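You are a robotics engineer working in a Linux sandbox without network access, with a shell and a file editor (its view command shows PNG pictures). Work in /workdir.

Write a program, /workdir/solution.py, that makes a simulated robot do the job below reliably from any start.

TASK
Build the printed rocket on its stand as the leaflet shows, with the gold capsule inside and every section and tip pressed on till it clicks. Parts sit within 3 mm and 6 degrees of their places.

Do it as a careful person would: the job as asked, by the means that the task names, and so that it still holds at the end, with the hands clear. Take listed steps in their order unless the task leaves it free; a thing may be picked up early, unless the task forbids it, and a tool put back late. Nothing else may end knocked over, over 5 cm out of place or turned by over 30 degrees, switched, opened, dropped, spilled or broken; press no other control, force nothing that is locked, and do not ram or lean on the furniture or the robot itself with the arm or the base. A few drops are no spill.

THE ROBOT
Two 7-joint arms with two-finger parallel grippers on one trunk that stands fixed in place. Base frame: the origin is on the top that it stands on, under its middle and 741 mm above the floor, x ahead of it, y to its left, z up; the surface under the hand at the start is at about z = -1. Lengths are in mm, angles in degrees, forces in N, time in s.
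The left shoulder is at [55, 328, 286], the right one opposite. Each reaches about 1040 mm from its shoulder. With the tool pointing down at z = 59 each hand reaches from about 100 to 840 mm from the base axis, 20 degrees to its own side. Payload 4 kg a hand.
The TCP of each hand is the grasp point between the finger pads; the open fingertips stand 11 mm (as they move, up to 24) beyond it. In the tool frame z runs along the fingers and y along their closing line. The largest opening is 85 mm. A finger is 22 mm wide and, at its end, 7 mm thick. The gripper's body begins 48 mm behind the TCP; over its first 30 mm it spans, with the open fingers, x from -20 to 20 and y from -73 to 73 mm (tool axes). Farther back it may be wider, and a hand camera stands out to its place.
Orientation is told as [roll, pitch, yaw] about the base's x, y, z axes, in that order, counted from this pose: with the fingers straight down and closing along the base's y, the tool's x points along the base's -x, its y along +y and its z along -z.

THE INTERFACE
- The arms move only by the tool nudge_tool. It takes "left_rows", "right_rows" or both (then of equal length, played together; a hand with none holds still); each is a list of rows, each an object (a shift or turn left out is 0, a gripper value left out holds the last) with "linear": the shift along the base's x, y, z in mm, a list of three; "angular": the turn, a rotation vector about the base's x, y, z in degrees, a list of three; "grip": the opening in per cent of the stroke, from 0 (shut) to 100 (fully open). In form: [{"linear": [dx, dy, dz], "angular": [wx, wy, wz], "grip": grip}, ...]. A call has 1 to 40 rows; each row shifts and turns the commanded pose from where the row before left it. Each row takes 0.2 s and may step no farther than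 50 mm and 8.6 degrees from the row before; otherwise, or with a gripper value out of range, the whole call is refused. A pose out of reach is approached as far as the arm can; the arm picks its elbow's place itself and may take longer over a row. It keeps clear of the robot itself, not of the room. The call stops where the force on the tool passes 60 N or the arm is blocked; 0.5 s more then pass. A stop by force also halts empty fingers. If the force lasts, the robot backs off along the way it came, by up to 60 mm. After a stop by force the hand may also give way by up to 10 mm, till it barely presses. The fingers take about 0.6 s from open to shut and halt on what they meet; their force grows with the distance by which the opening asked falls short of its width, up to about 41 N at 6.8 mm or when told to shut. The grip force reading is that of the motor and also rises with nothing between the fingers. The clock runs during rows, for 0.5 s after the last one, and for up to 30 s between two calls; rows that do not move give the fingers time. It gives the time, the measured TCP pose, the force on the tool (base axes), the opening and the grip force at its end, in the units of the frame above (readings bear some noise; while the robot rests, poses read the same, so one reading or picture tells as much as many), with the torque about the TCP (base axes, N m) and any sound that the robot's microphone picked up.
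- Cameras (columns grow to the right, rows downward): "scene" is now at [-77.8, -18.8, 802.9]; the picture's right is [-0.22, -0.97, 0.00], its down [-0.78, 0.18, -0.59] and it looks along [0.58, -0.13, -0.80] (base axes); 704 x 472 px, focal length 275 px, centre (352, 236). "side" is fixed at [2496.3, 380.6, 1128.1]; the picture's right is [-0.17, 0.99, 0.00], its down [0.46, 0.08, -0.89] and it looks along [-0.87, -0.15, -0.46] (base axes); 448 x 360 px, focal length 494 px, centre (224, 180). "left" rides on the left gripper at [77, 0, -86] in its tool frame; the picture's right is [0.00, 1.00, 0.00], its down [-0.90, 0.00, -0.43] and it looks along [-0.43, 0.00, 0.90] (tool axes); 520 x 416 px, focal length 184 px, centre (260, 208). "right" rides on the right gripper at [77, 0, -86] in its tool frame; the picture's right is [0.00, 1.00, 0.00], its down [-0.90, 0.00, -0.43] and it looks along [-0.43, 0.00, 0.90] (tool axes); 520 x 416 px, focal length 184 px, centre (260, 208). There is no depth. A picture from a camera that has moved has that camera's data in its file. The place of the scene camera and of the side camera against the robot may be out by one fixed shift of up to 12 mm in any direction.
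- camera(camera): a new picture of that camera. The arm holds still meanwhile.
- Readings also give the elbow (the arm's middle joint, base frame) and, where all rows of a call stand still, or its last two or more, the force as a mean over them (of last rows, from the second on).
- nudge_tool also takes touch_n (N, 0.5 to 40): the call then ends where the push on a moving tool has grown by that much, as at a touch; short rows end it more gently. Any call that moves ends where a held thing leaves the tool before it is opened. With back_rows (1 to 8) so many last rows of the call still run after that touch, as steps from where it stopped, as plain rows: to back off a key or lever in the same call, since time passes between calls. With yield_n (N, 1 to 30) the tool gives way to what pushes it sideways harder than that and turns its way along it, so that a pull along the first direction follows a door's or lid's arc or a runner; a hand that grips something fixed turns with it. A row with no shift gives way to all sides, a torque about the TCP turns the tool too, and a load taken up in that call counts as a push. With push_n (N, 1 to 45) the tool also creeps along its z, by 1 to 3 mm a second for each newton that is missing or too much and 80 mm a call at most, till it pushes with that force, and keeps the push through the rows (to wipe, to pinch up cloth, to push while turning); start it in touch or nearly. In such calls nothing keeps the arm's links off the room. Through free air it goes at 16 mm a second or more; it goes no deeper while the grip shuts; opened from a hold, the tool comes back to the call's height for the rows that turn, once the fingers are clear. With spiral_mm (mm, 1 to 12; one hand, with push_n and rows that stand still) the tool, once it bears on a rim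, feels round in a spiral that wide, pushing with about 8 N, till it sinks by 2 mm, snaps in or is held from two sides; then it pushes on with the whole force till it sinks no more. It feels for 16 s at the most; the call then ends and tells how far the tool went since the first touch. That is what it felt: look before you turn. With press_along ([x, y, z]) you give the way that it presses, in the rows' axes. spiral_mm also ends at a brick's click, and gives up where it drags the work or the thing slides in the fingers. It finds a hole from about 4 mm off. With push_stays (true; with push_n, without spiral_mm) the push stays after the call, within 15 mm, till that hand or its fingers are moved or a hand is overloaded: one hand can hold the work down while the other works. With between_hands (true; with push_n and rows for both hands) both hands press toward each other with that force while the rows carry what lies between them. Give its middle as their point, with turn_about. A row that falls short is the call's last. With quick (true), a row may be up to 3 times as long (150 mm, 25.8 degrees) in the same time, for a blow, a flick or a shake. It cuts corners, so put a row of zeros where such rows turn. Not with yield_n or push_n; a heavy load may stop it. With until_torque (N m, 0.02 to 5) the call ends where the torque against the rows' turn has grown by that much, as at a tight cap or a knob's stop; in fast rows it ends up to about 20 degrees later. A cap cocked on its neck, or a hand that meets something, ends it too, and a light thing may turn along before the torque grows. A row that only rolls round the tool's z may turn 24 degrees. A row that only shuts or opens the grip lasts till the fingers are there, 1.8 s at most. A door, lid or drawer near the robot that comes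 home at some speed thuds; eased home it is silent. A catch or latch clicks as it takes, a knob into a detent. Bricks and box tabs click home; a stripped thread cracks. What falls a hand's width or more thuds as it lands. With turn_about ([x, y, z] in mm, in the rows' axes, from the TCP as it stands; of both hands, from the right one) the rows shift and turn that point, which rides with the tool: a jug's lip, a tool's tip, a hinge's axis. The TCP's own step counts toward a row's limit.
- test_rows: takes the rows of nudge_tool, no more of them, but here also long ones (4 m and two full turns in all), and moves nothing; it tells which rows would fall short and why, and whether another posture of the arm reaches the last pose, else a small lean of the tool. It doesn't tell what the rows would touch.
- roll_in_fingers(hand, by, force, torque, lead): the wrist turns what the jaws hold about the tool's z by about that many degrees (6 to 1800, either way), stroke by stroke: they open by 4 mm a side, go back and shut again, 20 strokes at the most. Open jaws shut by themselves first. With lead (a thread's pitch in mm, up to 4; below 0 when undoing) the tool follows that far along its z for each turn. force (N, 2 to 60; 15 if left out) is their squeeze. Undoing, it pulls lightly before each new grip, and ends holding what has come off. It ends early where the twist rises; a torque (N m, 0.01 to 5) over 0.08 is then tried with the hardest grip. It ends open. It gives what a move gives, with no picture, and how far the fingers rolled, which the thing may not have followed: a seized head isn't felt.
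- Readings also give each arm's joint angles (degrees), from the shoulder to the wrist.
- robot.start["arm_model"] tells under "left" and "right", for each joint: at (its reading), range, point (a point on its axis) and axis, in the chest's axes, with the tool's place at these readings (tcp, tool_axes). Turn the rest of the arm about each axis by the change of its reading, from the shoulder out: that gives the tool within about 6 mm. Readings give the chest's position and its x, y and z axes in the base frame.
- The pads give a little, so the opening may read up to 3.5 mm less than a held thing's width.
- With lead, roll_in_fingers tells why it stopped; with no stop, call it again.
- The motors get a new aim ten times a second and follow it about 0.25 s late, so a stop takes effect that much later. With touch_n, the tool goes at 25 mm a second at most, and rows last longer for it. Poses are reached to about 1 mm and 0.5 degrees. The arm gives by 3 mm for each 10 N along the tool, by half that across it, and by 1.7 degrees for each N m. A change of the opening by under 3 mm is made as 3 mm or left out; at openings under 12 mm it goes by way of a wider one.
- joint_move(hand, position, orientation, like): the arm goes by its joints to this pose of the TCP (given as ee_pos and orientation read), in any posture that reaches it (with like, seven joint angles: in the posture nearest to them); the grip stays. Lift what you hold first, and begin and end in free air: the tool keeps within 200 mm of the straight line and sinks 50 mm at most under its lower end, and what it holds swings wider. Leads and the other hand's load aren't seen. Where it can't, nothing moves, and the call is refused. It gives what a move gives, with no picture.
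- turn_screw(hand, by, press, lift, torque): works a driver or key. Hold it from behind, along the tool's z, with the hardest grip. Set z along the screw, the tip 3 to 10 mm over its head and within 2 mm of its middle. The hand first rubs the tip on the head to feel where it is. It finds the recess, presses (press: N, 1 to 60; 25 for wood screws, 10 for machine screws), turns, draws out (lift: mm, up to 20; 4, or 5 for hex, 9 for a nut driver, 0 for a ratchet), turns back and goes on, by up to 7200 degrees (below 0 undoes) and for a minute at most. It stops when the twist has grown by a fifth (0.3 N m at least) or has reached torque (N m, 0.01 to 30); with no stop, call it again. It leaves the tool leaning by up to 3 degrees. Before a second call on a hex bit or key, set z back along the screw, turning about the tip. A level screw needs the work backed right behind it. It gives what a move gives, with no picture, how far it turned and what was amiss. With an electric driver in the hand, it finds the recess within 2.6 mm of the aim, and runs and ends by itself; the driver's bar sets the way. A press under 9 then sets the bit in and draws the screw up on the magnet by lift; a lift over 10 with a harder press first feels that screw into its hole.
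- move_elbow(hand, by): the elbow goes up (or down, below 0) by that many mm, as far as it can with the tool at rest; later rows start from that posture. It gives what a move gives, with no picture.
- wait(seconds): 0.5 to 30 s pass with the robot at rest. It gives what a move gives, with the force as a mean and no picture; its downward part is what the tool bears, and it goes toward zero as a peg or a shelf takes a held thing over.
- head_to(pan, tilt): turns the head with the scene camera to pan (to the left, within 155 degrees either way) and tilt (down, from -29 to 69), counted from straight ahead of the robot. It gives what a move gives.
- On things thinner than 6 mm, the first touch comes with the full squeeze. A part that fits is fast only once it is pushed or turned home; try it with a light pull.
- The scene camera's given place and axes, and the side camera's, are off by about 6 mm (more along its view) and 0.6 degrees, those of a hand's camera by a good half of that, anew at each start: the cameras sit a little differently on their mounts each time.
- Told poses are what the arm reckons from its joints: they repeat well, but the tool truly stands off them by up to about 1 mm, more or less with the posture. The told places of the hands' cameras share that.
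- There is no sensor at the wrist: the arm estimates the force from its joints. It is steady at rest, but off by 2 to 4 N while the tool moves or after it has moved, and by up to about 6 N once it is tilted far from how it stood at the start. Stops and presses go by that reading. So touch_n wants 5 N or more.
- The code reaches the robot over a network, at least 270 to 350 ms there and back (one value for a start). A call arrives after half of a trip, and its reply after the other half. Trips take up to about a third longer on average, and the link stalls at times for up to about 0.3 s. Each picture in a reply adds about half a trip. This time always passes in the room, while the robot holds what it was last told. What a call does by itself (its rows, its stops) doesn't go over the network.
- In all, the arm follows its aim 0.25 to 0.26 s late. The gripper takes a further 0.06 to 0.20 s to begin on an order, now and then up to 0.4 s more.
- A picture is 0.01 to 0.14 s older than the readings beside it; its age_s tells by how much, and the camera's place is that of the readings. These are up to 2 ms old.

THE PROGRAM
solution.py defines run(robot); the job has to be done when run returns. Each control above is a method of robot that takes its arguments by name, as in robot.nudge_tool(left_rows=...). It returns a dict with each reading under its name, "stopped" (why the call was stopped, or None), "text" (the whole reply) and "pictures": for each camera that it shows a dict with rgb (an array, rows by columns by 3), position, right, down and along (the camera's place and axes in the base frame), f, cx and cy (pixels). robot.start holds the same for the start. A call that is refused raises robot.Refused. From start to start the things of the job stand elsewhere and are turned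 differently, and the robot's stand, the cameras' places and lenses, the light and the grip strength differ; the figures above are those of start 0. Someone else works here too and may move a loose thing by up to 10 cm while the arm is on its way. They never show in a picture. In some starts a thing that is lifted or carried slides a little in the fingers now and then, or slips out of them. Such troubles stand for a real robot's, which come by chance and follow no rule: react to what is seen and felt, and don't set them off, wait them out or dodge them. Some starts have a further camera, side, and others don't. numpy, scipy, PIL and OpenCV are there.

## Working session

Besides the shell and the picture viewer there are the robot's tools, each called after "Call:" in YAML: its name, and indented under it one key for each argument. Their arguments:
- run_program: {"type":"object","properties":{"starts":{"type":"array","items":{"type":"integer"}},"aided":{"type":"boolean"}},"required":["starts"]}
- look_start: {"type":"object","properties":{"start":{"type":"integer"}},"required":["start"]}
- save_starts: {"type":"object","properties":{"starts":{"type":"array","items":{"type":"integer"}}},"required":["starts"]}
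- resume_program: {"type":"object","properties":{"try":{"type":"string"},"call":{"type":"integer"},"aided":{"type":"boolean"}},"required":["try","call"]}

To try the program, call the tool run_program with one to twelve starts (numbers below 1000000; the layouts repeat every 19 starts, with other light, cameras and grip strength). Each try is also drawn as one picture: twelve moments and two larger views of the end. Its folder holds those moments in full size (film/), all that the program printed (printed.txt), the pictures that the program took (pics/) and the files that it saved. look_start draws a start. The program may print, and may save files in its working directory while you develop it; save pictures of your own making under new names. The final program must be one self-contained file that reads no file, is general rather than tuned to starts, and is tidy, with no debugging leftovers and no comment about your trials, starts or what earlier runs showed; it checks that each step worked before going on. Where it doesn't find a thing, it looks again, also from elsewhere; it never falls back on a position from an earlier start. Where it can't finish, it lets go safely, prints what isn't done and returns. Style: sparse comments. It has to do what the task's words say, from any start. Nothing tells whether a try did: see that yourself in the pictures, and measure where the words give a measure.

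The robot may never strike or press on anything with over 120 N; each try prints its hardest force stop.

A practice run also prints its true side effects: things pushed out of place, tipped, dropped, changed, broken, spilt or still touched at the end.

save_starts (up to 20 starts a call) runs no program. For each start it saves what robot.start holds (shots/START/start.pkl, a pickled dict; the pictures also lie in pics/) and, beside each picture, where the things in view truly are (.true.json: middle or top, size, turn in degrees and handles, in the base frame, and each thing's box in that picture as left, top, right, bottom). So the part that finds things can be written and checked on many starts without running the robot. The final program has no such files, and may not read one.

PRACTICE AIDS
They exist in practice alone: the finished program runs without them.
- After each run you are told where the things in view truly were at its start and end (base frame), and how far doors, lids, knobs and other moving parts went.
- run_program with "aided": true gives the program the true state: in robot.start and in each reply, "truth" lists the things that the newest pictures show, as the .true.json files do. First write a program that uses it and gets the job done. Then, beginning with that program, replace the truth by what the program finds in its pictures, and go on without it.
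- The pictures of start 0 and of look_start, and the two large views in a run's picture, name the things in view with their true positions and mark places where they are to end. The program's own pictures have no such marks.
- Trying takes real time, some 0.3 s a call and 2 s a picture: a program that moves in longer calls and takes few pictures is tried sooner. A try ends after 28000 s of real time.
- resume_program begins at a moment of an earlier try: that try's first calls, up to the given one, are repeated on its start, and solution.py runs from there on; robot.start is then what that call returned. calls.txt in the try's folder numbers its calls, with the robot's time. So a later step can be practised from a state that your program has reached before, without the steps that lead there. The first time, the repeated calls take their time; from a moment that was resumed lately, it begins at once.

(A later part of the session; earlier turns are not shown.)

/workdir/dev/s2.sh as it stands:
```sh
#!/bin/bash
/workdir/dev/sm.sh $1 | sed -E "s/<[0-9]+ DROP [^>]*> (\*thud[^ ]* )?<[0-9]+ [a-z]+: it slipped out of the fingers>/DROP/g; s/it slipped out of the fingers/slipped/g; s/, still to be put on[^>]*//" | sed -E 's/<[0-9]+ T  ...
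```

```bash
cd /workdir && cat dev/src/j_job.py
```

```text
# ---------------------------------------------------------------- the job

ORDER = ["tail", *["fin"] * 4, "collar", "booster", "booster", "tip", "tip", "tank", "band", "cabin", "capsule", "nose"]
# How a part goes onto its base, and the force with which the fingers that hold it push it down.
SLIDES, CLICKS, TIGHT = 12, 20, 36
Joint = collections.namedtuple("Joint", "base seats depth fit")
JOINTS = {
    "tail": Joint("stand", [pose((0, 0, 22))], 14, SLIDES),
    "fin": Joint("tail", [turned(Z, a) @ pose((13.5, 0, 6)) for a in (0, 90, 180, 270)], 44, SLIDES),
    "collar": Joint("tail", [pose((0, 0, 50))], 8, CLICKS),
    "booster": Joint("stand", [pose((k, k, 22)) for k in (PIN, -PIN)], 16, SLIDES),
    "tip": Joint("booster", [pose((0, 0, 62))], 7, TIGHT),
    "tank": Joint("collar", [pose((0, 0, 13))], 8, CLICKS),
    "band": Joint("tank", [pose((0, 0, 36))], 8, CLICKS),
    "cabin": Joint("band", [pose((0, 0, 13))], 8, CLICKS),
    "capsule": Joint("cabin", [pose((0, 0, 26))], 8, SLIDES),
    "nose": Joint("cabin", [pose((0, 0, 26))], 8, CLICKS),
}
PROBES = np.array([(0, 0, 0), (0, 0, 0), (1, 0, 0), (-1, 0, 0), (0, 1, 0), (0, -1, 0), (2, 0, 0), (-2, 0, 0)])
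# Places spread over the table for the hand cameras to look at.
SURVEY = [(480, -230), (200, -200), (220, 80), (520, 80), (800, 120), (820, -170)]
SEARCH = lattice((150, 400, 650, 880), (-520, -290, -50, 200, 400), [0])


class Job:
    def __init__(self, robot):
        self.rig = Rig(robot)
        shoulders = [arm.shoulder for arm in self.rig.arms.values()]
        self.scene = Scene({**self.rig.mounts, "scene": np.eye(4)}, shoulders)
        arms = [p for h in HANDS for p in spine(self.rig.arms[h], self.rig.joints(h))]
        self.outline = np.vstack([*(disc(*p[:2], 60) for p in arms), disc(-100, 0, 60),
                                  *(disc(x, p[1], 90) for p in shoulders for x in (p[0], 280))])
        self.hand, self.calibrated, self.faults, self.located, self.misses = "right", set(), [], False, 0
        self.lost_at = self.grasps = self.table = None
        self.failures = Failed, robot.Refused, ValueError, ArithmeticError

    def space(self, without=None):
        scene = self.scene
        solids = scene.solids([b for b in scene.bodies() if b is not without])
        if not scene.built:
            solids.append(np.array(box((-300, 1300), (-800, 800), (LEAFLET.high[2] + 10,))))
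        return Space(scene.floor, solids, self.outline, scene.wall_side())

    def hands(self):
        """The hands to work with: not one that has found no way out of its corner."""
        return [h for h in HANDS if h == "right" or h in self.calibrated or len(self.rig.dead_ends[h]) < 2]

    def other_hand(self):
        return max(self.hands(), key=lambda h: h != self.hand)

    def planner(self, without=None):
        handicaps = {h: 8 * (h != self.hand) + 8 * (h == "left") + 8 * (h not in self.calibrated) for h in self.hands()}
        return Planner(self.rig, self.space(without), self.scene.scale, handicaps, 40 * bool(without))

    def look(self):
        view = self.rig.look(self.hand)
        view.held = list(self.scene.held)
        return view

    def travel(self, q):
        loads = [self.scene.points(b, b.shape.corners[::3]) for b in self.scene.held]
        self.rig.travel(self.hand, q, self.space(), loads)

    def use(self, hand):
        if hand != self.hand:
            self.park()
            self.hand = hand
        if hand not in self.calibrated:
            self.calibrate([])

    def park(self):
        if any(end is self.rig.parked[self.hand] for end in self.rig.dead_ends[self.hand]):
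            self.choose_parking(self.hand, self.planner())
        self.travel(self.rig.parked[self.hand])
        return True

    def choose_parking(self, hand, planner):
        side = self.rig.arms[hand].shoulder[1]
        places = lattice((160, 240, 280), np.array([0.9, 1, 1.3, 1.6]) * side, [325])
        options = [(0.1 * p[0] - 0.1 * abs(p[1]) - sum(0.3 * min(400, norm((p - b.p)[:2])) for b in self.scene.built),
                    pose(p, tool_axes(yaw))) for p in places for yaw in range(0, 360, 45)]
        q = planner.best(hand, options, 85)[2]
        self.rig.parked[hand] = self.rig.joints(hand) if q is None else q

    # ------------------------------------------------------------ looking round

    def look_at(self, spot, distance, planner, wish=lambda R: 0):
        options, mount, space = [], self.scene.mounts[self.hand][:3, 3], planner.space
        for yaw, lean in lattice(range(0, 360, 30), (0, 20, 40, -20)):
            R = tool_axes(yaw, lean)
            T = pose(spot - R @ (mount + distance * unit((-0.15, 0, 1))), R)
            rise = max(0, 22 - space.headroom(apply(T, np.vstack(hand_points(85)))))
            hidden = space.above(np.linspace(spot, apply(T, mount) + rise * Z, 40)[4:], 0) < 0
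            options.append((wish(R) + 0.3 * abs(lean) + 0.1 * rise + 40 * hidden, shifted(T, rise * Z)))
        q = planner.best(self.hand, options, 85)[2]
        if q is None:
            return []
        self.travel(q)
        return [self.look()]

    def look_round(self, spot):
        """Close views of a spot from different sides."""
        planner, views = self.planner(), []

        def sameness(R):
            turn = min([norm(to_rotvec(R @ v.tool[:3, :3].T)) for v in views] + [150])
            tilt = min([angle_between(R[:, 2], v.tool[:3, 2]) for v in views] + [45])
            return 0.3 * (150 - turn) + 1.2 * (45 - tilt)

        self.rig.grip(self.hand, 85)
        for _ in range(3):
            views += self.look_at(spot, 200, planner, sameness) or self.look_at(spot, 330, planner, sameness)
        return views

    def get_clear(self):
        """Finds the leaflet in the first pictures, raises both hands over it and parks the left one."""
        rig, scene, pictures = self.rig, self.scene, self.rig.last["pictures"]
        overview = View("scene", pictures["scene"], rig.camera_pose(pictures["scene"]), 0)
        scene.find_leaflet([overview, *(rig.view(h, pictures[h]) for h in HANDS)])
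        self.widen_outline([(570, 150), (570, -290)], 130)
        planner = self.planner()
        for hand in HANDS:
            rise = 4 - planner.space.headroom(apply(rig.tool(hand), hand_points(85)[0]))
            if rise > 0:
                rig.shift(hand, rise * Z)
            rig.duck(hand)
        self.choose_parking("left", planner)
        try:
            rig.travel("left", rig.parked["left"], planner.space)
        except Failed:
            rig.parked["left"] = rig.joints("left")

    def overview(self, distance):
        planner = self.planner()
        self.rig.grip(self.hand, 85)
        return [view for x, y in SURVEY for view in self.look_at(np.array([x, y, 0]), distance, planner)]

    def survey(self):
        """Finds the leaflet, the stand and the parts; the parts once more when the camera's mount is known."""
        rig, scene = self.rig, self.scene
        scene.mounts.update(rig.mounts)
        scene.scale, scene.floor, scene.built, scene.loose, scene.racks = 1.0, NOMINAL_TABLE, [], [], []
        views = [self.look()] + self.overview(rig.random.uniform(400, 450))
        scene.find_leaflet(views)
        scene.find_stand(views)
        scene.find_leaflet(views)
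        self.take_stock(views)
        self.take_stock(views + self.calibrate(views))
        self.choose_parking("right", self.planner())

    def take_stock(self, views):
        scene = self.scene
        scene.loose, scene.racks = [], []
        scene.find_missing(views)
        for body in scene.loose:
            body.sure = bool(scene.rack(body)) if body.kind == "fin" else abs(body.axis[2] - RESTS[body.kind][0][2, 2]) < 0.45
        places = [b.p[:2] for b in scene.loose + scene.built]
        self.widen_outline(places, 160)
        self.table = ConvexHull(places + [arm.shoulder[:2] for arm in self.rig.arms.values()])

    def find_rocket(self):
        """Finds the stand anew, and takes along what has been built on it."""
        scene, built = self.scene, self.scene.built
        scene.built = []
        try:
            stand = scene.find("stand", self.overview(self.rig.random.uniform(380, 450)), 0.25, built[0].p)
        finally:
            scene.built = built
        if stand:
            move = (stand.p - built[0].p) * (1, 1, 0)
            for body in built:
                body.T = shifted(body.T, move)
            views = self.look_round(stand.p + 20 * Z)
            scene.fit([(v, built[0]) for v in views], {tuple(built): [5, 5, 0, 0, 0, 0]}, scene.bodies(), (12, 8, 5, 3, 2))
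            scene.find_heading(views)

    def widen_outline(self, places, radius):
        """Takes in the room around those places, short of the wall, and more of it on the side away from the wall."""
        points, way = np.vstack([disc(p[0], p[1], radius) for p in places]), self.scene.wall_side()[0]
        for leaflet in self.scene.leaflet:
            points -= np.maximum(0, (points - leaflet.p) @ way - 190)[:, None] * way
        shoulders = [disc(*arm.shoulder[:2], 90) for arm in self.rig.arms.values()]
        self.outline = np.vstack([self.outline, points, np.vstack([points, *shoulders]) - 250 * way * Y])
        self.outline = self.outline[ConvexHull(self.outline[:, :2]).vertices]

    def calibrate(self, views):
        """Finds the true mount of the hand's camera from close views of the stand; gives those views."""
        scene, first = self.scene, not self.calibrated
        stand = scene.built[0] if first else scene.built[0].moved(scene.built[0].T)
        others, near = [b for b in scene.bodies() if b.kind != "stand"], self.look_round(stand.p + 20 * Z)
        for reaches in ((12, 8, 6, 4, 3), (3, 2, 1.5, 1.5)):
            scene.fit([(v, stand) for v in views + near], {stand: [2, 2, 2, 0, 0, 2]}, others, reaches,
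                      camera=MOUNT_SPREAD, scale=0.02 * first, drift=0.3)
            if first:
                scene.find_heading(near)
        for view in near:
            scene.fit([(view, stand)], {}, others, [1.5])
            if stand.score < 0.35:
                scene.mounts[self.hand], self.located = self.rig.mounts[self.hand], False
                raise Failed(f"the {self.hand} camera does not show the stand as expected")
        scene.floor = scene.built[0].p[2]
        self.calibrated.add(self.hand)
        return near

    def inspect(self, kind, spot, body=None):
        """Looks closely at how a part lies near spot, or whether a lost one lies there."""
        scene, views = self.scene, self.look_round(spot)
        if len(views) < 2 and body:
            self.widen_outline([spot], 160)
            self.use(self.other_hand())
            views = self.look_round(spot) or views
        if not views:
            return False
        scene.loose = [b for b in scene.loose if b is not body]
        for view in views:
            scene.forget_moved(view)
        hints = [shifted(self.seat_pose(*s), dz * Z) @ turned(Z, spin) for s in self.open_seats(kind)
                 for dz in range(0, JOINTS[kind].depth, 6) for spin in range(0, 90 if kind == "tail" else 1, 15)]
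        body = scene.examine(kind, spot, views, hints + [rack.T for rack in scene.racks if kind == "fin"])
        if body:
            body.sure = body.inspected = True
            scene.loose.append(body)
            self.widen_outline([body.p], 160)
        scene.find_missing(views, 0.55)
        return body is not None

    def search(self, kind):
        """Looks for a lost part, first where it was last known and then all over the table."""
        scene, lost_at, self.lost_at = self.scene, self.lost_at, None
        if lost_at is not None and self.inspect(kind, lost_at * (1, 1, 0) + 20 * Z):
            return
        for hand, distance in ((self.hand, 330), (self.other_hand(), 280)):
            self.use(hand)
            self.rig.grip(hand, 85)
            planner, here, views = self.planner(), self.rig.tool(hand)[:3, 3], []
            spots = SEARCH + self.rig.random.uniform(-40, 40, 3) * (1, 1, 0)
            for spot in sorted(spots[planner.space.within(spots[:, None]) > 50], key=lambda p: norm(p - here)):
                for view in self.look_at(spot, distance, planner):
                    views.append(view)
                    scene.forget_moved(view)
                    scene.find_missing(views[-4:], 0.45)
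                if kind not in scene.missing():
                    return self.widen_outline([b.p for b in scene.loose], 160)
            evidence = {v: scene.evidence(v, kind, scene.bodies()) for v in views}
            if any(self.inspect(kind, spot) for spot, _ in itertools.islice(scene.sightings(kind, evidence), 3)):
                return

    def doubt(self, body, why):
        """Takes a sighting for a trick of the light, so that the part is looked for elsewhere."""
        self.scene.loose.remove(body)
        self.scene.phantoms.append(self.scene.middle(body))
        self.lost_at, self.misses = None, 0
        raise Failed(f"what seems to be the {body.kind} {why}")

    # ------------------------------------------------------------ picking and setting down

    def rise(self, space, least=0.0):
        """Straight up till the hand and its load are clear for travel."""
        rig, hand = self.rig, self.hand
        loads = [self.scene.points(b, b.shape.corners) for b in self.scene.held]
        height = 4 - space.headroom(apply(rig.aims[hand], np.vstack([*hand_points(round(rig.opening(hand))), *loads])))
        if max(height, least) > 1:
            rig.shift(hand, max(height, least) * Z, 22, ease=1)

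    def pick(self, body, plan, space):
        """Takes up a loose part; gives False where it no longer lies as the plan had it."""
        rig, scene, hand = self.rig, self.scene, plan.hand
        rig.tried.append(plan.source)
        self.misses += 1
        if self.misses > 4:
            self.doubt(body, "cannot be got hold of")
        self.use(hand)
        rig.grip(hand, plan.opening)
        self.travel(plan.over_source)
        self.lost_at, body.sure, on_body = body.p, False, inv(body.T) @ plan.source
        view = self.look()
        there = scene.confirm(body, view, not body.inspected)
        scene.refresh(view)
        if not there or body not in scene.loose or not self.planner(body).fits(body.T @ on_body, plan.opening - 2, 1):
            return False
        lowest = apply(plan.source, hand_points(round(plan.opening))[0])[:, 2].min()
        gap = scene.points(body, body.shape.corners)[:, 2].max() + 8 - lowest
        rig.line(hand, shifted(body.T @ on_body, gap * Z), 20)
        if not scene.confirm(body, self.look(), False):
            self.rise(space)
            return False
        grasp = body.T @ on_body
        if norm(grasp[:2, 3] - rig.tool(hand)[:2, 3]) > 1.5:
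            rig.line(hand, shifted(grasp, gap * Z))
        if rig.lower(hand, grasp, 5, 8) > 2.5:
            raise Failed(f"the fingers met something beside the {body.kind}")
< truncated lines 294-393 >
...s = sorted((R for R in RESTS[kind] if R[2, 2] > -0.9), key=lambda R: (R[2, 2] < 0.9, abs(R[2, 2] - body.axis[2])))
        for leeway, R, spot in itertools.product((0, 1), rests, self.free_spots(planner, 3)):
            # A lying tip is stood up on the rim of its base, from where it rights itself.
            on_rim = kind == "tip" and R[2, 2] > 0 > body.axis[2]
            poses = self.lying_at(kind, rot(Y, 22 * on_rim) @ R, spot, 2 * on_rim)
            plan = planner.transfer(body, [b.T for b in poses], False, 200, leeway)
            if plan:
                fallback = fallback or (plan, [b.T for b in poses])
                upright = [b.T for b in self.lying_at(kind, np.eye(3), spot) if max(R[2, 2], body.axis[2]) < 0.9]
                targets = [b.T for b in poses
                           if on_rim or planner.transfer(b, seats, True, 200) or planner.transfer(b, upright, False, 200)]
                plan = planner.transfer(body, targets, False, 100 * leeway, leeway)
                if plan:
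                    break
        else:
            if not fallback:
                return self.drag(body, planner)
            plan, targets = fallback
        if self.pick(body, plan, planner.space):
            self.set_down(targets, planner)

    def hover(self, points, opening, planner, way=np.zeros(3)):
        """Takes the fingertips over one of the points, with room to move on by way; gives the tool's pose on it."""
        axes = [tool_axes(yaw, lean) for yaw, lean in lattice(range(0, 360, 15), (0, 8, -8, 16, -16, 24, -24, 40))]
        tools = [pose(p - R[:, 2] * fingertip(opening), R) for p in points for R in axes]
        options = [(3 * slant(T[:3, :3]), T) for T in tools
                   if not way.any() or all(planner.fits(shifted(T, k * way), opening) for k in (0, 0.5, 1))]
        plans = {h: planner.best(h, options, opening) for h in planner.handicaps}
        hand = min(plans, key=lambda h: plans[h][0] + planner.handicaps[h])
        _, tool, q = plans[hand]
        if q is not None:
            self.use(hand)
            self.rig.grip(hand, opening)
            self.travel(q)
        return tool

    def drag(self, body, planner):
        """Draws a part that the fingers cannot get round toward open room, with their tips on its top."""
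        rig, scene, space, middle = self.rig, self.scene, planner.space, self.scene.middle(body)
        corners, ways, outward = scene.points(body, body.shape.corners), disc(0, 0, 36), middle - scene.built[0].p
        wish = outward if norm(outward[:2]) < 110 else self.table.points.mean(0) @ np.eye(2, 3) - middle
        crowding = [np.mean([space.height(corners + k * way, 3) > corners[:, 2].min() + 1 for k in (0.3, 0.6, 1)])
                    - 0.2 * unit(way) @ unit(wish) + 0.1 * rig.random.random() for way in ways]
        tops = middle + np.vstack([0 * Z, disc(0, 0, 7)[::4]])
        tops[:, 2] = Space(scene.floor, scene.solids([body]), self.outline, scene.wall_side()).height(tops, 0)
        for way in ways[np.argsort(crowding)[:5]]:
            tool = self.hover(tops[tops[:, 2] > middle[2]], 0, planner, way)
            if tool is not None:
                rig.line(self.hand, shifted(tool, 12 * Z), 15)
                rig.lower(self.hand, shifted(tool, -9 * Z), 1, 5)
                rig.shift(self.hand, -3 * Z, 1.5)
                rig.shift(self.hand, way - 2 * Z, 3, touch_n=20)
                body.sure = False
                return self.release()
        self.doubt(body, "is out of reach")

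    # ------------------------------------------------------------ assembling

    def seat_pose(self, base, seat):
        return base.T @ pose(seat[:3, 3] * self.scene.scale, seat[:3, :3])

    def open_seats(self, kind):
        built, joint = self.scene.built, JOINTS[kind]
        return [(base, seat) for base in built if base.kind == joint.base for seat in joint.seats
                if all(norm(b.p - self.seat_pose(base, seat)[:3, 3]) > 8 for b in built if b.kind == kind)]

    def sight_rocket(self, view, part):
        """Ties the rocket as built so far to the view; gives a copy of one part with its play fitted too."""
        scene, own = self.scene, part.moved(part.T)
        scene.fit([(view, b) for b in scene.built], {tuple(scene.built): [1.5, 1.5, 0, 0, 0, 1.5]},
                  scene.bodies() + scene.held, drift=(0.7, 0.7, 0.4))
        if sum(b.seen * (0.35 - b.score) for b in scene.built) > 30:
            self.located = False
            raise Failed("the rocket is not where it was")
        own.T, others = part.T, [b for b in scene.bodies() + scene.held if b is not part]
        scene.fit([(view, own)], {own: [0.4, 0.4, 0, 0, 0, 2 * (part.kind in ("tail", "fin"))]}, others, (3, 2, 1.5))
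        return own

    def insert(self, seats, planner):
        """Lines the held part up over its seat and lowers it in; gives its pose there."""
        rig, scene, hand, held = self.rig, self.scene, self.hand, self.scene.held[0]
        T, view = self.carry([self.seat_pose(*s) for s in seats], planner)
        base, _ = min(seats, key=lambda s: norm(self.seat_pose(*s)[:3, 3] - T[:3, 3]))
        on_base, joint, as_planned = inv(base.T) @ T, JOINTS[held.kind], held.axis
        depth, seen = joint.depth * scene.scale, self.sight_rocket(view, base)

        def aim(height, offset=0.0):
            return shifted(seen.T @ on_base @ inv(held.T), height * Z + offset - view.drift)

        def check_grasp(view):
            if self.check_held(view) and angle_between(held.axis, as_planned) > 7:
                raise Failed(f"the {held.kind} has turned in the fingers")

        over = max([depth] + [scene.points(b, b.shape.high)[2] - T[2, 3] for b in scene.built if b.kind == "capsule"]) + 4
        rig.line(hand, aim(over + 2), 15)
        for i, offset in enumerate(PROBES @ T[:3, :3].T):
            for _ in range(3):
                view = self.look()
                check_grasp(view)
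                seen = self.sight_rocket(view, base)
                miss = norm(aim(over)[:2, 3] - rig.tool(hand)[:2, 3])
                rig.line(hand, aim(over, offset), 5, settle=3)
                if miss < 3:
                    break
            if self.enter(aim(0, offset), depth, joint.fit, i):
                return base.T @ on_base
            rig.line(hand, aim(over), 5)
        raise Failed(f"the {held.kind} does not go in")

    def enter(self, home, depth, fit, attempt):
        """Lowers the tool toward the pose home, where the held part is that deep in its seat; tells whether it went in."""
        rig, hand = self.rig, self.hand
        unloaded, sunk = rig.force(hand), 0
        if rig.lower(hand, shifted(home, (depth - 4) * Z)) > 1.8 and (fit == TIGHT or fit == CLICKS and attempt % 3 == 2):
            sunk = rig.push(hand, home, 19 + 2 * attempt if fit == TIGHT else 14 + attempt, unloaded)
        if (rig.tool(hand) - home)[2, 3] > depth - 2.2 and not (fit == TIGHT and sunk > 0.7):
            return False
        if fit == TIGHT:
            rig.push(hand, home, fit, unloaded)
        elif not rig.snapped and (rig.lower(hand, shifted(home, -2.5 * Z), 2.5) > 4 or fit == CLICKS):
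            rig.push(hand, rig.tool(hand), fit, unloaded)
        return fit != SLIDES or (rig.tool(hand) - home)[2, 3] < max(depth - 9, depth / 2 + 2)

    def views_of(self, spot):
        yield self.look()
        yield from self.look_round(spot)

    def verify(self, body):
        """Looks whether a part that was let go is on its seat, if need be from several sides; gives how high it stands."""
        scene = self.scene
        for view in self.views_of(scene.middle(body)):
            self.sight_rocket(view, body)
            fitted = scene.on_seat(body, view, JOINTS[body.kind].depth)
            if fitted:
                return fitted.p[2] - body.p[2]
        raise Failed(f"the {body.kind} is not on its seat")

    def press(self, body, height, force):
        """Presses a part that stands that high over its seat home, from above."""
        rig, scene = self.rig, self.scene
        opening, top = {"nose": 16, "tip": 8}.get(body.kind, 0), body.shape.high * Z + 14 * X * (body.kind == "fin")
        if opening:
            top = np.interp(opening / 2 / scene.scale, *body.shape.lathes[0][1][::-1].T) * Z
        tool = self.hover([scene.points(body, top) + height * Z], opening, self.planner(body))
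        if tool is None:
            raise Failed(f"the {body.kind} cannot be reached from above")
        view, hand = self.look(), self.hand
        tool = shifted(tool, -body.p)
        tool = shifted(tool, self.sight_rocket(view, body).p - view.drift)
        rig.line(hand, shifted(tool, 9 * Z), 10, settle=3)
        unloaded = rig.force(hand)
        if any(rig.lower(hand, shifted(tool, -beyond * Z)) > 1 for beyond in (5, 9 + max(height, 0))):
            rig.push(hand, tool, force, unloaded)
        self.release(20)

    def drive_home(self, body, height):
        clicks = JOINTS[body.kind].fit != SLIDES
        for force in (44, 52, 0) if clicks else (12, 0):
            if clicks and self.rig.snapped:
                return
            height = self.verify(body) if height is None else height
            if not clicks and height < 4:
                return
            if force:
                self.press(body, height, force)
            height = None
        self.faults.append(f"Not done: the {body.kind} is on, but did not go home when pressed.")

    def found_seated(self, body, seats):
        """The pose on a seat of a lost part that has come to rest over it, or None."""
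        for T in seats:
            offset = inv(T) @ body.T
            if offset[2, 2] > 0.985 and norm(offset[:2, 3]) < 3 and -3 < offset[2, 3] < JOINTS[body.kind].depth + 2:
                return T @ turned(Z, heading(offset[:3, 0]) * (body.kind == "tail"))
        return None

    def add(self, kind):
        """One attempt at the next part of that kind; tells whether it is on."""
        scene = self.scene
        for phantoms in (scene.phantoms, [], []):
            if kind in scene.missing():
                scene.phantoms = phantoms
                self.search(kind)
        if kind in scene.missing():
            raise Lost(f"the {kind} was not found anywhere")
        for body in [b for b in scene.loose if b.kind == kind and not b.sure]:
            self.inspect(kind, scene.middle(body), body)
        parts, seats = [b for b in scene.loose if b.kind == kind], self.open_seats(kind)
        if not parts:
            raise Failed(f"the {kind} is not where it seemed to be")
        targets = [self.seat_pose(*s) for s in seats]
        for body in [b for b in parts if norm((scene.middle(b) - scene.built[0].p)[:2]) < 95] or parts:
            planner, T = self.planner(body), self.found_seated(body, targets)
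            plan = planner.transfer(body, targets, True)
            if plan or T is not None:
                break
        else:
            self.stage(body, targets, planner)
            return False
        if T is not None:
            scene.loose.remove(body)
            return self.secure(Body(kind, T), body.p[2] - T[2, 3])
        self.rig.snapped = False
        if not self.pick(body, plan, planner.space):
            return False
        return self.secure(Body(kind, self.insert(seats, planner)))

    def secure(self, body, height=None):
        """Lets go of a part on its seat and sees to it that it is home; if that fails, it counts as lost."""
        self.scene.built.append(body)
        try:
            self.release()
            self.drive_home(body, height)
        except Failed:
            self.scene.built.remove(body)
            self.lost_at = body.p
            raise
        self.lost_at, self.rig.tried = None, []
        return True

    def recover(self, attempt):
        """Sets down whatever the hand still holds, and raises the hand."""
        rig, scene = self.rig, self.scene
        if scene.held and not rig.held_width:
            scene.held, self.lost_at = [], rig.tool(self.hand)[:3, 3]
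            rig.robot.wait(seconds=2)
        if not scene.held:
            return self.release()
        planner, held = self.planner(), scene.held[0]
        rig.unload(self.hand)
        self.rise(planner.space)
        rests, lift = (RESTS[held.kind], 0) if attempt < 2 else ([(rig.tool(self.hand) @ held.T)[:3, :3]], 3 * (attempt - 2))
        self.set_down([b.T for spot in self.free_spots(planner, 2 + attempt) for R in rests
                       for b in self.lying_at(held.kind, R, spot, lift)], planner)

    def persist(self, name, step, attempts):
        """Tries a step till it gives True, freeing the hand after each failure."""
        for _ in range(attempts):
            try:
                if not self.located:
                    self.find_rocket() if self.calibrated else self.survey()
                    self.located = True
                if step():
                    return True
            except self.failures as failure:
                print(f"{name}: {failure}")
                if not self.free_hand() or isinstance(failure, Lost):
                    break
        return False

    def free_hand(self):
        for attempt in range(6):
            try:
                self.recover(attempt)
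                return True
            except self.failures as failure:
                print(f"letting go: {failure}")
        return False

    def review(self):
        """Looks the finished rocket over from several sides and names what is amiss."""
        scene = self.scene
        views = self.look_round(scene.built[0].p + 90 * Z)
        scene.fit([(v, b) for v in views for b in scene.built], {}, scene.bodies(), drift=1.5)
        for body in scene.built:
            fitted = body.moved(body.T)
            scene.fit([(v, fitted) for v in views], {fitted: [2, 2, 2, 2, 2, 2 * has_heading(body)]},
                      [b for b in scene.bodies() if b is not body])
            shift, turn = norm(fitted.p - body.p), norm(to_rotvec((fitted.T @ inv(body.T))[:3, :3]))
            if fitted.seen > 40 and (shift > 3 or turn > 6 or fitted.score < 0.25):
                self.faults.append(f"Not sure: the {body.kind} seems {shift:.1f} mm and {turn:.0f} degrees off its place.")
        return True

    def build(self):
        self.get_clear()
        todo = list(ORDER)
        while todo and self.persist(todo[0], lambda: self.add(todo[0]), 14):
            todo.pop(0)
        if not todo:
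            self.persist("last look", self.review, 2)
        if self.located and not self.scene.held:
            self.persist("parking", self.park, 2)
        if todo:
            self.faults.append("Not done, still to be put on: " + ", ".join(todo))
        print("\n".join(self.faults) or "The rocket is built.")


def run(robot):
    try:
        Job(robot).build()
    except (Failed, robot.Refused) as failure:
        print(f"Not done, the rocket could not be begun: {failure}")
```

```bash
cd /workdir && md5sum solution.py && ls runs/047_start216 && grep -n -i -E "snap|click|heard" runs/047_start216/calls.txt | cut -c1-300 | head -40; head -5 runs/047_start216/calls.txt | cut -c1-400; cat runs/047_start216/printed.txt
```

```text
1ef2489eedf10063ebdaf826e5e0c1ee  solution.py
calls.txt
film
film.png
pics
printed.txt
solution.py
1 1.8 s nudge_tool
2 3.0 s nudge_tool
3 7.0 s joint_move
4 9.7 s joint_move
5 14.6 s joint_move
The rocket is built.
```

```bash
cd /workdir && for d in runs/046_* runs/047_*; do echo "$d: snaps $(grep -c -i -E 'snap|click' $d/calls.txt) thuds $(grep -c -i thud $d/calls.txt) | $(tr '\n' ';' < $d/printed.txt | cut -c1-600)"; done
```

```text
runs/046_start200: snaps 0 thuds 0 | cabin: the fingers did not close on the cabin as planned;The rocket is built.;
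runs/046_start201: snaps 0 thuds 0 | The rocket is built.;
runs/046_start202: snaps 0 thuds 0 | The rocket is built.;
runs/046_start203: snaps 0 thuds 0 | fin: the fin does not go in;letting go: the fin cannot be put there as it is held;letting go: the fin cannot be put there as it is held;letting go: the fin cannot be put there as it is held;fin: it slipped out of the fingers;fin: no free way for the right arm;fin: it slipped out of the fingers;tip: it slipped out of the fingers;The rocket is built.;
runs/046_start204: snaps 0 thuds 0 | The rocket is built.;
runs/046_start205: snaps 0 thuds 0 | The rocket is built.;
runs/046_start206: snaps 0 thuds 0 | The rocket is built.;
runs/046_start207: snaps 0 thuds 0 | The rocket is built.;
runs/046_start208: snaps 0 thuds 0 | The rocket is built.;
runs/046_start209: snaps 0 thuds 0 | The rocket is built.;
runs/047_start210: snaps 0 thuds 0 | collar: it slipped out of the fingers;collar: what seems to be the collar cannot be got hold of;collar: the collar is not where it seemed to be;The rocket is built.;
runs/047_start211: snaps 0 thuds 0 | The rocket is built.;
runs/047_start212: snaps 0 thuds 0 | The rocket is built.;
runs/047_start213: snaps 0 thuds 0 | The rocket is built.;
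runs/047_start214: snaps 0 thuds 0 | capsule: it slipped out of the fingers;The rocket is built.;
runs/047_start215: snaps 0 thuds 0 | The rocket is built.;
runs/047_start216: snaps 0 thuds 0 | The rocket is built.;
runs/047_start217: snaps 0 thuds 0 | fin: it slipped out of the fingers;The rocket is built.;
runs/047_start218: snaps 0 thuds 0 | The rocket is built.;
```

```bash
cd /workdir && cat dev/mk.sh; echo ----; cat dev/tr.py; echo ----; cat dev/ed.py; echo ----; cat dev/s3.sh; echo ---; cat dev/tg.sh; ls dev
```

```text
#!/bin/bash
cd /workdir/dev; (cat src/*.py | python3 dbg.py; cat rec.py "$@") > ../solution.py; python3 -c "exec(open('../solution.py').read())"
----

# ---- dev tracing
import traceback
_TF=[None,None]
def tr(*a):
    R=_TF[1];s=f'[{R.n if R else 0}] '+' '.join(str(x) for x in a)
    if _TF[0]: _TF[0].write(s+'\n');_TF[0].flush()
def _wrap(cls,name,before=None,after=None):
    f=getattr(cls,name)
    def g(s,*a,**k):
        t=time.process_time()
        if before: tr(name,before(s,*a,**k))
        r=f(s,*a,**k)
        if after: tr(' '+name,'->',after(s,r,*a,**k),*(['cpu %.0f'%(time.process_time()-t)] if time.process_time()-t>3 else []))
        return r
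    setattr(cls,name,g)
def _b(b): return f'{b.kind} {b.p} yaw {heading(b.T[:3,0]):.1f} tilt {angle_between(b.axis,Z):.1f} q{b.quality:.2f}'
def _st(s,h): return f"at {s.tool(h)[:3,3]} F {s.force(h)} op {s.opening(h):.1f} t {s.last['clock']:.0f} {s.last.get('heard') or ''} {str(s.last['stopped'] or '')[:50]}"
_PEND=[]
def _dump():
    while _PEND:
        n,J,v=_PEND.pop();S=J.scene
        t=_TF[1].truth;t=t['things'] if isinstance(t,dict) else t
        for b in S.held if t else ():
            m=apply(v.tool,S.middle(b))+v.drift;x=min(t,key=lambda x:norm(m-x['centre']));a=angle_between(v.tool[:3,:3]@b.axis,Z)
            if 1.5<norm(m-x['centre'])<25 or abs(a-x['tilt'])>1.6: tr('TRUTH held err',m-x['centre'],'tilt %.0f/%d'%(a,x['tilt']),x['name'])
        with open('states.pkl','ab') as f: pickle.dump((n,dict(S.mounts),S.scale,S.floor,{g:[(b.kind,b.T,b.hand) for b in getattr(S,g)] for g in('loose','held','built')},[b.T for b in S.leaflet],[b.T for b in S.racks],v.hand,v.tool,v.drift,v.opening),f)
def install():
    _wrap(Job,'add',lambda s,k:'=========== '+k)
    _wrap(Job,'survey',None,lambda s,r:'\n   '.join([f'scale {s.scene.scale:.3f} floor {s.scene.floor:.1f}']+[_b(b) for b in s.scene.built+s.scene.loose]))
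    _wrap(Job,'pick',lambda s,b,p,sp:f'{_b(b)} {p.hand} cost {p.cost:.0f} lean {angle_between(p.source[:3,2],-Z):.0f}/{angle_between(p.target[:3,2],-Z):.0f} w {p.width:.1f}',lambda s,r,*a:f'{r} '+_st(s.rig,s.hand))
    _wrap(Job,'check_held',None,lambda s,r,v:f'{r} {s.scene.held[0].p} ax {s.scene.held[0].axis*57.3} score {s.scene.held[0].score:.2f}/{s.firm:.2f}')
    _wrap(Job,'sight_rocket',None,lambda s,r,v,*a:f'{s.match:.2f} drift {v.drift} stand {s.scene.built[0].p[:2]} {heading(s.scene.built[0].T[:3,0]):.1f} own {(r.p-a[0].p)[:2]} {to_rotvec(r.T[:3,:3]@a[0].T[:3,:3].T)[2]:.1f}')
    _wrap(Job,'verify',None,lambda s,r,b,*a:'%s %.2f'%s.fitted)
    for n in ('press','stage','recover','search','set_down','calibrate','drag','find_rocket'): _wrap(Job,n,lambda s,*a,**k:'')
    _wrap(Scene,'confirm',None,lambda s,r,b,*a:f'{r} '+_b(b))
    _wrap(Rig,'lower',None,lambda s,r,h,T,*a,**k:f'short {r:.1f} off {(s.tool(h)-T)[:2,3]} '+_st(s,h))
    _wrap(Rig,'push',None,lambda s,r,h,T,f,*a,**k:f'{f} sunk {r:.1f} off {(s.tool(h)-T)[:2,3]} '+_st(s,h))
    _wrap(Job,'inspect',None,lambda s,r,k,*a:f'{r} '+' | '.join(_b(b) for b in s.scene.loose if b.kind==k))
    Job.reviewed=lambda s,*a:tr('  REVIEW',*a)
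    look=Job.look
    def l2(s):
        _dump();v=look(s);_PEND.append((_TF[1].n,s,v));return v
    Job.look=l2
    note=Rig.note
    def n2(s,h,reply,aim):
        _dump()
        if reply.get('heard'): tr('HEARD',reply['heard'],reply[h+'_contact_force'])
        return note(s,h,reply,aim)
    Rig.note=n2
_print=print
def print(*a,**k):
    tr('PRINT',*a)
    if str(a[0]).startswith(('Not ','The ')): _print(*a)
_run=run
_done=[]
def run(robot,**k):
    if not _done: install();_done.append(1)
    _TF[0]=open('trace.txt','w');_TF[1]=R=Rec(robot,**k)
    try: _run(R)
    except EndOfLog as e: tr('END',e)
    except BaseException:
        tr(traceback.format_exc());_print(traceback.format_exc().split('\n')[-2])
    _dump();tr('cpu %.0f'%time.process_time())
----
import re
def sub(f,a,b,count=1):
    p='/workdir/dev/'+(f if f.endswith('.py') else 'src/'+[x for x in __import__('os').listdir('/workdir/dev/src') if x.startswith(f)][0]);s=open(p).read()
    assert s.count(a)==count,(s.count(a),a[:70]);open(p,'w').write(s.replace(a,b))
def fn(f,name,new):
    """replace the def called name (method or function) by new text ('' deletes)"""
    p='/workdir/dev/src/'+[x for x in __import__('os').listdir('/workdir/dev/src') if x.startswith(f)][0];L=open(p).read().split('\n')
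    hits=[i for i,l in enumerate(L) if re.match(r'\s{0,4}def '+name+r'\(',l)];assert len(hits)==1,(name,hits);i=hits[0];ind=len(L[i])-len(L[i].lstrip())
    j=i+1
    while j<len(L) and (not L[j].strip() or len(L[j])-len(L[j].lstrip())>ind): j+=1
    k=j
    while not L[k-1].strip(): k-=1
    L[i:k if new else j]=new.strip('\n').split('\n') if new else []
    open(p,'w').write('\n'.join(L))
----
#!/bin/bash
# only the unusual steps
/workdir/dev/s2.sh $1 | python3 -c "
import sys,re
s=sys.stdin.read()
s=re.sub(r'\|\d+:tip [LR]\d+/\d+ (p19/[\d.]+ )?\*\d+ (p19/[\d.]+ )?p36/-?[\d.]+ (?=\|)','',s)
s=re.sub(r'\|\d+:(tip|nos) stage [LR]\d+/\d+ (?=\|)','',s)
s=re.sub(r'(\|\d+:nos [LR]\d+/\d+ )?<\d+ The rocket is built.>','OK',s)
print('\n'.join(l[:${2:-700}] for l in re.sub(r'== \d+_start(\d+)\n',r'\1 ',s).strip().split('\n')))"
---
#!/bin/bash
# tg.sh RUN a b : trace lines
awk -v a=$2 -v b=$3 -F'[][]' '$1=="" && $2>=a && $2<=b' /workdir/runs/$1/trace.txt | sed -E 's/stopped in row/row/; s/ +/ /g' | cut -c1-${4:-150}
a.png
an1.py
an2.py
cl.py
col.pkl
d1.py
d2.py
d3.py
d4.py
d5.py
dbg.py
drop.py
e.py
e1.py
e2.py
e3.py
e4.py
e5.py
e6.py
e7.py
e8.py
ed.py
env.py
fails_033_start12.pkl
fails_033_start9.pkl
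fake.py
fv.pkl
fv.py
geo.py
hard.pkl
hd.py
hv.pkl
hv.py
hv2.py
k0.py
kin0.py
lg.py
lib0.py
lint.py
log.pkl
m0.png
m1.png
m15.py
m2.png
miss.py
mk.sh
mont.py
montage.py
o1.txt
o2.txt
ov.py
p1.py
pr.sh
pv.py
q.py
rb.pkl
rb0.py
rb1.py
rb2.py
rb3.py
rec.py
rp.py
s2.sh
s3.sh
sm.sh
src
src_021
src_022
src_032
src_035
src_038b
src_041
src_043
src_044
src_045
src_046
sv.py
sv2.py
sv2.sh
sv3.py
t.py
t2.py
t3.py
t4.py
t5.py
t6.py
tc.py
tg.sh
tips.py
tips2.py
tmp
tr.py
truth.py
two.sh
v1.pkl
v2.pkl
vf.py
vz.py
wb.pkl
wb.py
x0.py
x1.py
x2.py
x3.py
x4.py
xp.py
xr.py
```

```bash
cd /workdir && ls runs/045_start60; wc runs/045_start60/printed.txt; grep -n -i -E "snap|click" runs/045_start60/*.txt | cut -c1-260 | head -30; sed -n 294,393p dev/src/j_job.py
```

```text
calls.txt
film
film.png
log.pkl
pics
printed.txt
solution.py
states.pkl
trace.txt
 1  4 21 runs/045_start60/printed.txt
runs/045_start60/trace.txt:107:[156] HEARD snap [-2.9, -1.7, 18.0]
runs/045_start60/trace.txt:161:[244] HEARD snap [-1.5, 0.8, 17.7]
runs/045_start60/trace.txt:178:[275] HEARD snap [-1.4, -1.6, 13.3]
runs/045_start60/trace.txt:199:[318] HEARD snap [-1.8, -3.0, 26.8]
runs/045_start60/trace.txt:220:[360] HEARD snap [0.4, -1.2, 25.8]
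runs/045_start60/trace.txt:241:[403] HEARD snap [-1.4, -1.6, 30.7]
runs/045_start60/trace.txt:280:[469] HEARD snap [-1.0, 0.1, 31.1]
        rig.grip(hand, 0)
        if abs(rig.opening(hand) + 0.7 - plan.width) > 3:
            raise Failed(f"the fingers did not close on the {body.kind} as planned")
        scene.loose.remove(body)
        in_hand = shifted(inv(plan.grasp), (inv(rig.tool(hand)) @ grasp)[:3, 3] * (1, 0, 1))
        rolls = range(-40, 41, 10) if body.kind == "tail" else [0]
        self.grasps, scene.held = [in_hand @ turned(Z, roll) for roll in rolls], [Body(body.kind, in_hand, hand)]
        rig.held_width, self.misses = rig.opening(hand), 0
        self.check_held(self.look())
        self.rise(space)
        return True

    def check_held(self, view):
        """Fits the held part; tells whether it has slid in the fingers."""
        scene, held = self.scene, self.scene.held[0]

        def fitted(T, slide, turn, reaches=(12, 8, 4, 2, 1.5), swell=0.1):
            body, spin = held.moved(T), 0.3 + 3 * abs(held.axis) * (held.kind == "tail")
            scene.fit([(view, body)], {body: [slide, 0.3, slide, spin[0], turn, spin[2]]}, scene.built, reaches, swell=swell)
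            return body

        best = firm = max((fitted(T, 0.3, 0.5, (3, 2, 1.5), 0.2) for T in self.grasps), key=lambda b: b.score)
        pivot, least = pose((0, 0, fingertip(view.opening) - 8)), firm.score + 0.06
        points, normals, outline = scene.visible_edges(view, firm, [*scene.built, view.gripper])
        starts = lattice((-6, 0, 6), (0, 6, 12), (-12, 0, 12), [4], [8]) if firm.score < 0.45 else []
        for dx, dz, turn, *slack in [(0, 0, 0, 0.7, 2), (0, 0, 0, 3, 8), *starts]:
            slid = fitted(shifted(pivot @ turned(Y, turn) @ inv(pivot) @ firm.T, (dx, 0, dz)), *slack)
            before, after = (view.pixels(apply(scene.to_camera(view, b), points[outline])) for b in (firm, slid))
            moved = abs(np.sum((after - before) * normals[outline], 1)).max(initial=0)
            unseen = min(5, abs((slid.p - firm.p) @ unit(firm.p - scene.mounts[view.hand][:3, 3])))
            merit = slid.score - 0.01 * norm(slid.p - firm.p) - 0.045 * unseen - 0.006 * angle_between(slid.axis, firm.axis)
            if merit > least and slid.score > max(0.28 + 0.72 * firm.score, 0.5) and moved > 1.5:
                best, least = slid, merit
        self.grasps += [best.T] * (best is not firm)
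        before, held.T, held.score = held.p, best.T, best.score
        return norm(held.p - before) > 2

    def carry(self, targets, planner):
        """Takes the held part over one of the targets; gives the part's pose there."""
        held = self.scene.held[0]
        for _ in range(4):
            grasp = inv(held.T)
            options = [(slant((T @ grasp)[:3, :3], 75), T @ grasp) for target in targets for T in copies(held.kind, target)]
            for leeway in (0, 1):
                _, tool, q = planner.best(self.hand, options, self.rig.opening(self.hand) + 9,
                                          planner.load(held.kind, grasp), leeway=leeway)
                if q is not None:
                    break
            else:
                raise Failed(f"the {held.kind} cannot be put there as it is held")
            self.travel(q)
            view = self.look()
            if not self.check_held(view):
                return tool @ inv(grasp), view
        raise Failed(f"the {held.kind} does not stay put in the fingers")

    def release(self, least=0.0):
        rig, scene = self.rig, self.scene
        rig.unload(self.hand)
        rig.held_width, scene.held = None, []
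        rig.grip(self.hand, max(14, rig.opening(self.hand) + 8))
        self.rise(self.space(), least)

    def free_spots(self, planner, count):
        """Open places on the table among the parts, within easy reach."""
        space, shoulder, edges = planner.space, self.rig.arms["right"].shoulder, self.table.equations
        spots = lattice(range(100, 700, 15), range(-450, 300, 15), [0])
        spots = spots[(spots[:, :2] @ edges[:, :2].T + edges[:, 2]).max(1) < -10]
        free = cv2.distanceTransform(np.uint8(space.maps[0] < space.floor + 1), cv2.DIST_L2, 3)
        room = free[tuple(np.int32(spots[:, :2] - space.CORNER).T)]
        cost, chosen = 0.1 * abs(norm(spots[:, :2] - shoulder[:2]) - 450) - np.minimum(room, 100), []
        for T in self.rig.tried:
            cost += 20 * (norm(spots[:, :2] - T[:2, 3]) < 70)
        for i in np.argsort(cost):
            if room[i] > 42 and len(chosen) < count and all(norm(spots[i] - c) > 80 for c in chosen):
                chosen.append(spots[i])
        return chosen

    def lying_at(self, kind, R, spot, lift=0.0):
        yaws = range(0, 360, 30) if kind == "fin" or abs(R[2, 2]) < 0.99 else range(0, 90 if kind == "tail" else 1, 15)
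        return [self.scene.resting(kind, rot(Z, yaw) @ R, spot, lift) for yaw in yaws]

    def set_down(self, targets, planner):
        rig, scene, held = self.rig, self.scene, self.scene.held[0]
        T, view = self.carry(targets, planner)
        scene.refresh(view)
        body = Body(held.kind, T)
        if self.space().above(scene.points(body, held.shape.corners), 2) < -2:
            raise Failed("the place to set it down is taken")
        rig.line(self.hand, shifted(T, 12 * Z) @ inv(held.T), 20)
        rig.lower(self.hand, shifted(T, -8 * Z) @ inv(held.T))
        rig.unload(self.hand)
        self.lost_at, body.sure = body.p, any(abs(R[2, 2] - T[2, 2]) < 0.03 for R in RESTS[body.kind])
        scene.loose.append(body)
        self.release()

    def stage(self, body, seats, planner):
        """Moves a part that cannot be seated from where it lies to a place or a side from which it can."""
        kind, fallback = body.kind, None
        rests = sorted((R for R in RESTS[kind] if R[2, 2] > -0.9), key=lambda R: (R[2, 2] < 0.9, abs(R[2, 2] - body.axis[2])))
```

```bash
cd /workdir && md5sum solution.py && dev/tg.sh 045_start60 225 282 210; echo; cat dev/tips2.py; echo ---; cat dev/rec.py | head -70
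```

```text
1ef2489eedf10063ebdaf826e5e0c1ee  solution.py
[225] pick -> True at [ 398.1 -244.2 106.2] F [-0.5 -0.3 -1.7] op 21.2 t 460 
[228] check_held -> False [ 5.4 0.1 25. ] ax [-49.6 0. -28.7] score 0.91/0.91
[228] sight_rocket -> 0.70 drift [0. 0.1 0.6] stand [ 495.9 -110.5] 30.6 own [-0.6 -0. ] 0.0
[230] check_held -> False [ 5.5 0. 25. ] ax [-49.6 0. -28.7] score 0.92/0.92
[230] sight_rocket -> 0.71 drift [0. 0. 0.6] stand [ 495.7 -110.6] 30.6 own [-0.5 0.1] -0.0
[232] lower -> short 2.7 off [0.5 0.2] at [ 495.9 -163.1 96.3] F [-2.6 0.5 4.7] op 21.2 t 474 
[238] push -> 19 sunk 2.2 off [0.1 0.1] at [ 495.5 -163.2 94.1] F [-1.7 0.6 -0.7] op 21.2 t 484 
[244] HEARD snap [-1.5, 0.8, 17.7]
[245] push -> 36 sunk 3.1 off [ 0.5 -0.3] at [ 495.9 -163.6 91. ] F [-1. 0.1 -0.3] op 21.2 t 495 
[247] add =========== tip
[247] pick tip [214.1 -89.6 6.8] yaw -51.8 tilt 114.0 q0.72 right cost 175 lean 56/60 w 21.5
[251] confirm -> True tip [213.7 -88.9 6.8] yaw -51.4 tilt 114.0 q0.88
[253] confirm -> True tip [213.8 -88.8 6.8] yaw -51.1 tilt 114.0 q0.84
[254] lower -> short 0.0 off [ 0.1 -0.1] at [206.1 -69.9 22. ] F [-0.9 -3.7 -0.4] op 38.0 t 513 
[256] check_held -> False [-1.4 -0. 25.6] ax [-49.6 -0. -28.7] score 0.64/0.64
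[257] pick -> True at [205.4 -69.9 111.2] F [ 0.5 -2.4 -2.7] op 21.2 t 518 
[260] check_held -> False [-1.5 -0. 25.6] ax [-49.6 -0. -28.7] score 0.68/0.68
[260] sight_rocket -> 0.71 drift [ 0.1 -0.2 -0. ] stand [ 495.4 -109.7] 30.0 own [-0. 0.] 0.0
[261] TRUTH held err [-1.3 0.9 0.2] tilt 0/0 booster tip
[262] check_held -> False [-1.5 -0.1 25.5] ax [-49.6 -0. -28.7] score 0.73/0.73
[262] sight_rocket -> 0.71 drift [ 0. -0. 0.2] stand [ 495.4 -109.5] 30.0 own [-0.1 0. ] -0.0
[263] TRUTH held err [-1.1 1.4 0.6] tilt 0/0 booster tip
[264] lower -> short 2.4 off [0.4 0.5] at [494.1 -52.8 90.8] F [-3.1 -2.7 2.5] op 21.2 t 537 
[270] push -> 19 sunk 2.5 off [-0.3 0.6] at [493.4 -52.7 88.3] F [-1.9 -3. 0.6] op 21.2 t 547 
[275] HEARD snap [-1.4, -1.6, 13.3]
[276] push -> 36 sunk 2.8 off [-0.3 0.1] at [493.4 -53.2 85.5] F [-1.9 -2.7 1.2] op 21.2 t 556 
[278] add =========== tank
[278] pick tank [637.1 1.1 -8. ] yaw -0.0 tilt 0.0 q0.84 right cost 8 lean 0/0 w 43.0
[282] confirm -> True tank [636.8 1.4 -8. ] yaw -0.0 tilt 0.0 q0.77

import sys,glob,pickle,re,numpy as np
for run in sys.argv[1:]:
    d='/workdir/runs/'+run;last=-99
    with open(d+'/log.pkl','rb') as f:
        while True:
            try: e=pickle.load(f)
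            except EOFError: break
            if isinstance(e[2],str) or 'truth' not in e[2]: continue
            t=e[2]['truth'];t=t['things'] if isinstance(t,dict) else t
            bo=[x for x in t if x['name']=='booster'];ti=[x for x in t if x['name']=='booster tip']
            if e[3]==0 and run==sys.argv[1]: print(ti[0])
            for i,x in enumerate(ti):
                for j,y in enumerate(bo):
                    z=x['foot_top_z'][0]-y['foot_top_z'][1]
                    if np.hypot(*(np.array(x['centre'])-y['centre'])[:2])<5 and -5.5<z<1:
                        if e[3]>last+12: print(run,e[3],'tip',i,len(ti),'booster',j,len(bo),'yaws',x['yaw'],y['yaw'],'rel',(x['yaw']-y['yaw'])%360,'tilts',x['tilt'],y['tilt'],x.get('id'),y.get('id'))
                        last=e[3]
---

# ---- dev recorder
import pickle, os, time
np.set_printoptions(precision=1,suppress=True,linewidth=170)
def _pack(r):
    r=dict(r)
    if 'pictures' in r: r['pictures']={k:{**p,'rgb':cv2.imencode('.png',p['rgb'])[1]} for k,p in r['pictures'].items() if k in HANDS or 'arm_model' in r or len(r['pictures'])==1}
    return r
def _unpack(r):
    r=dict(r)
    if 'pictures' in r: r['pictures']={k:{**p,'rgb':cv2.imdecode(p['rgb'],1)} for k,p in r['pictures'].items()}
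    return r
def read_log(path):
    out=[]
    with open(path,'rb') as f:
        while True:
            try: out.append(pickle.load(f))
            except EOFError: return out
class EndOfLog(BaseException): pass
class Rec:
    class Refused(Exception): pass
    def __init__(s,robot,log=None,upto=None,save='log.pkl'):
        s.robot=robot;s.old=read_log(log) if log else [];s.f=open(save,'wb') if save else None;s.n=0;s.truth=None
        if upto is not None:
            k=[i for i,e in enumerate(s.old) if e[3]==upto][0];s.old=s.old[:k+1]
        e=s.old.pop(0) if s.old else ('start',{},_pack(robot.start),0)
        s.start=_unpack(e[2]);s.put(e)
    def put(s,e):
        if s.f: pickle.dump(e,s.f);s.f.flush()
    def __getattr__(s,name):
        def call(**k):
            if s.old:
                e=s.old.pop(0)
                if e[0]!=name: raise EndOfLog(f'diverged at {e[3]}: {name} vs {e[0]}')
            elif s.robot is None: raise EndOfLog('end')
            else:
                try: e=(name,k,_pack(getattr(s.robot,name)(**k)),s.n+1)
                except s.robot.Refused as x: e=(name,k,str(x),s.n)
            s.n=e[3];s.put(e)
            if name=='camera': s.truth=e[2].get('truth')
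            if isinstance(e[2],str): raise s.Refused(e[2])
            return _unpack(e[2])
        return call
```

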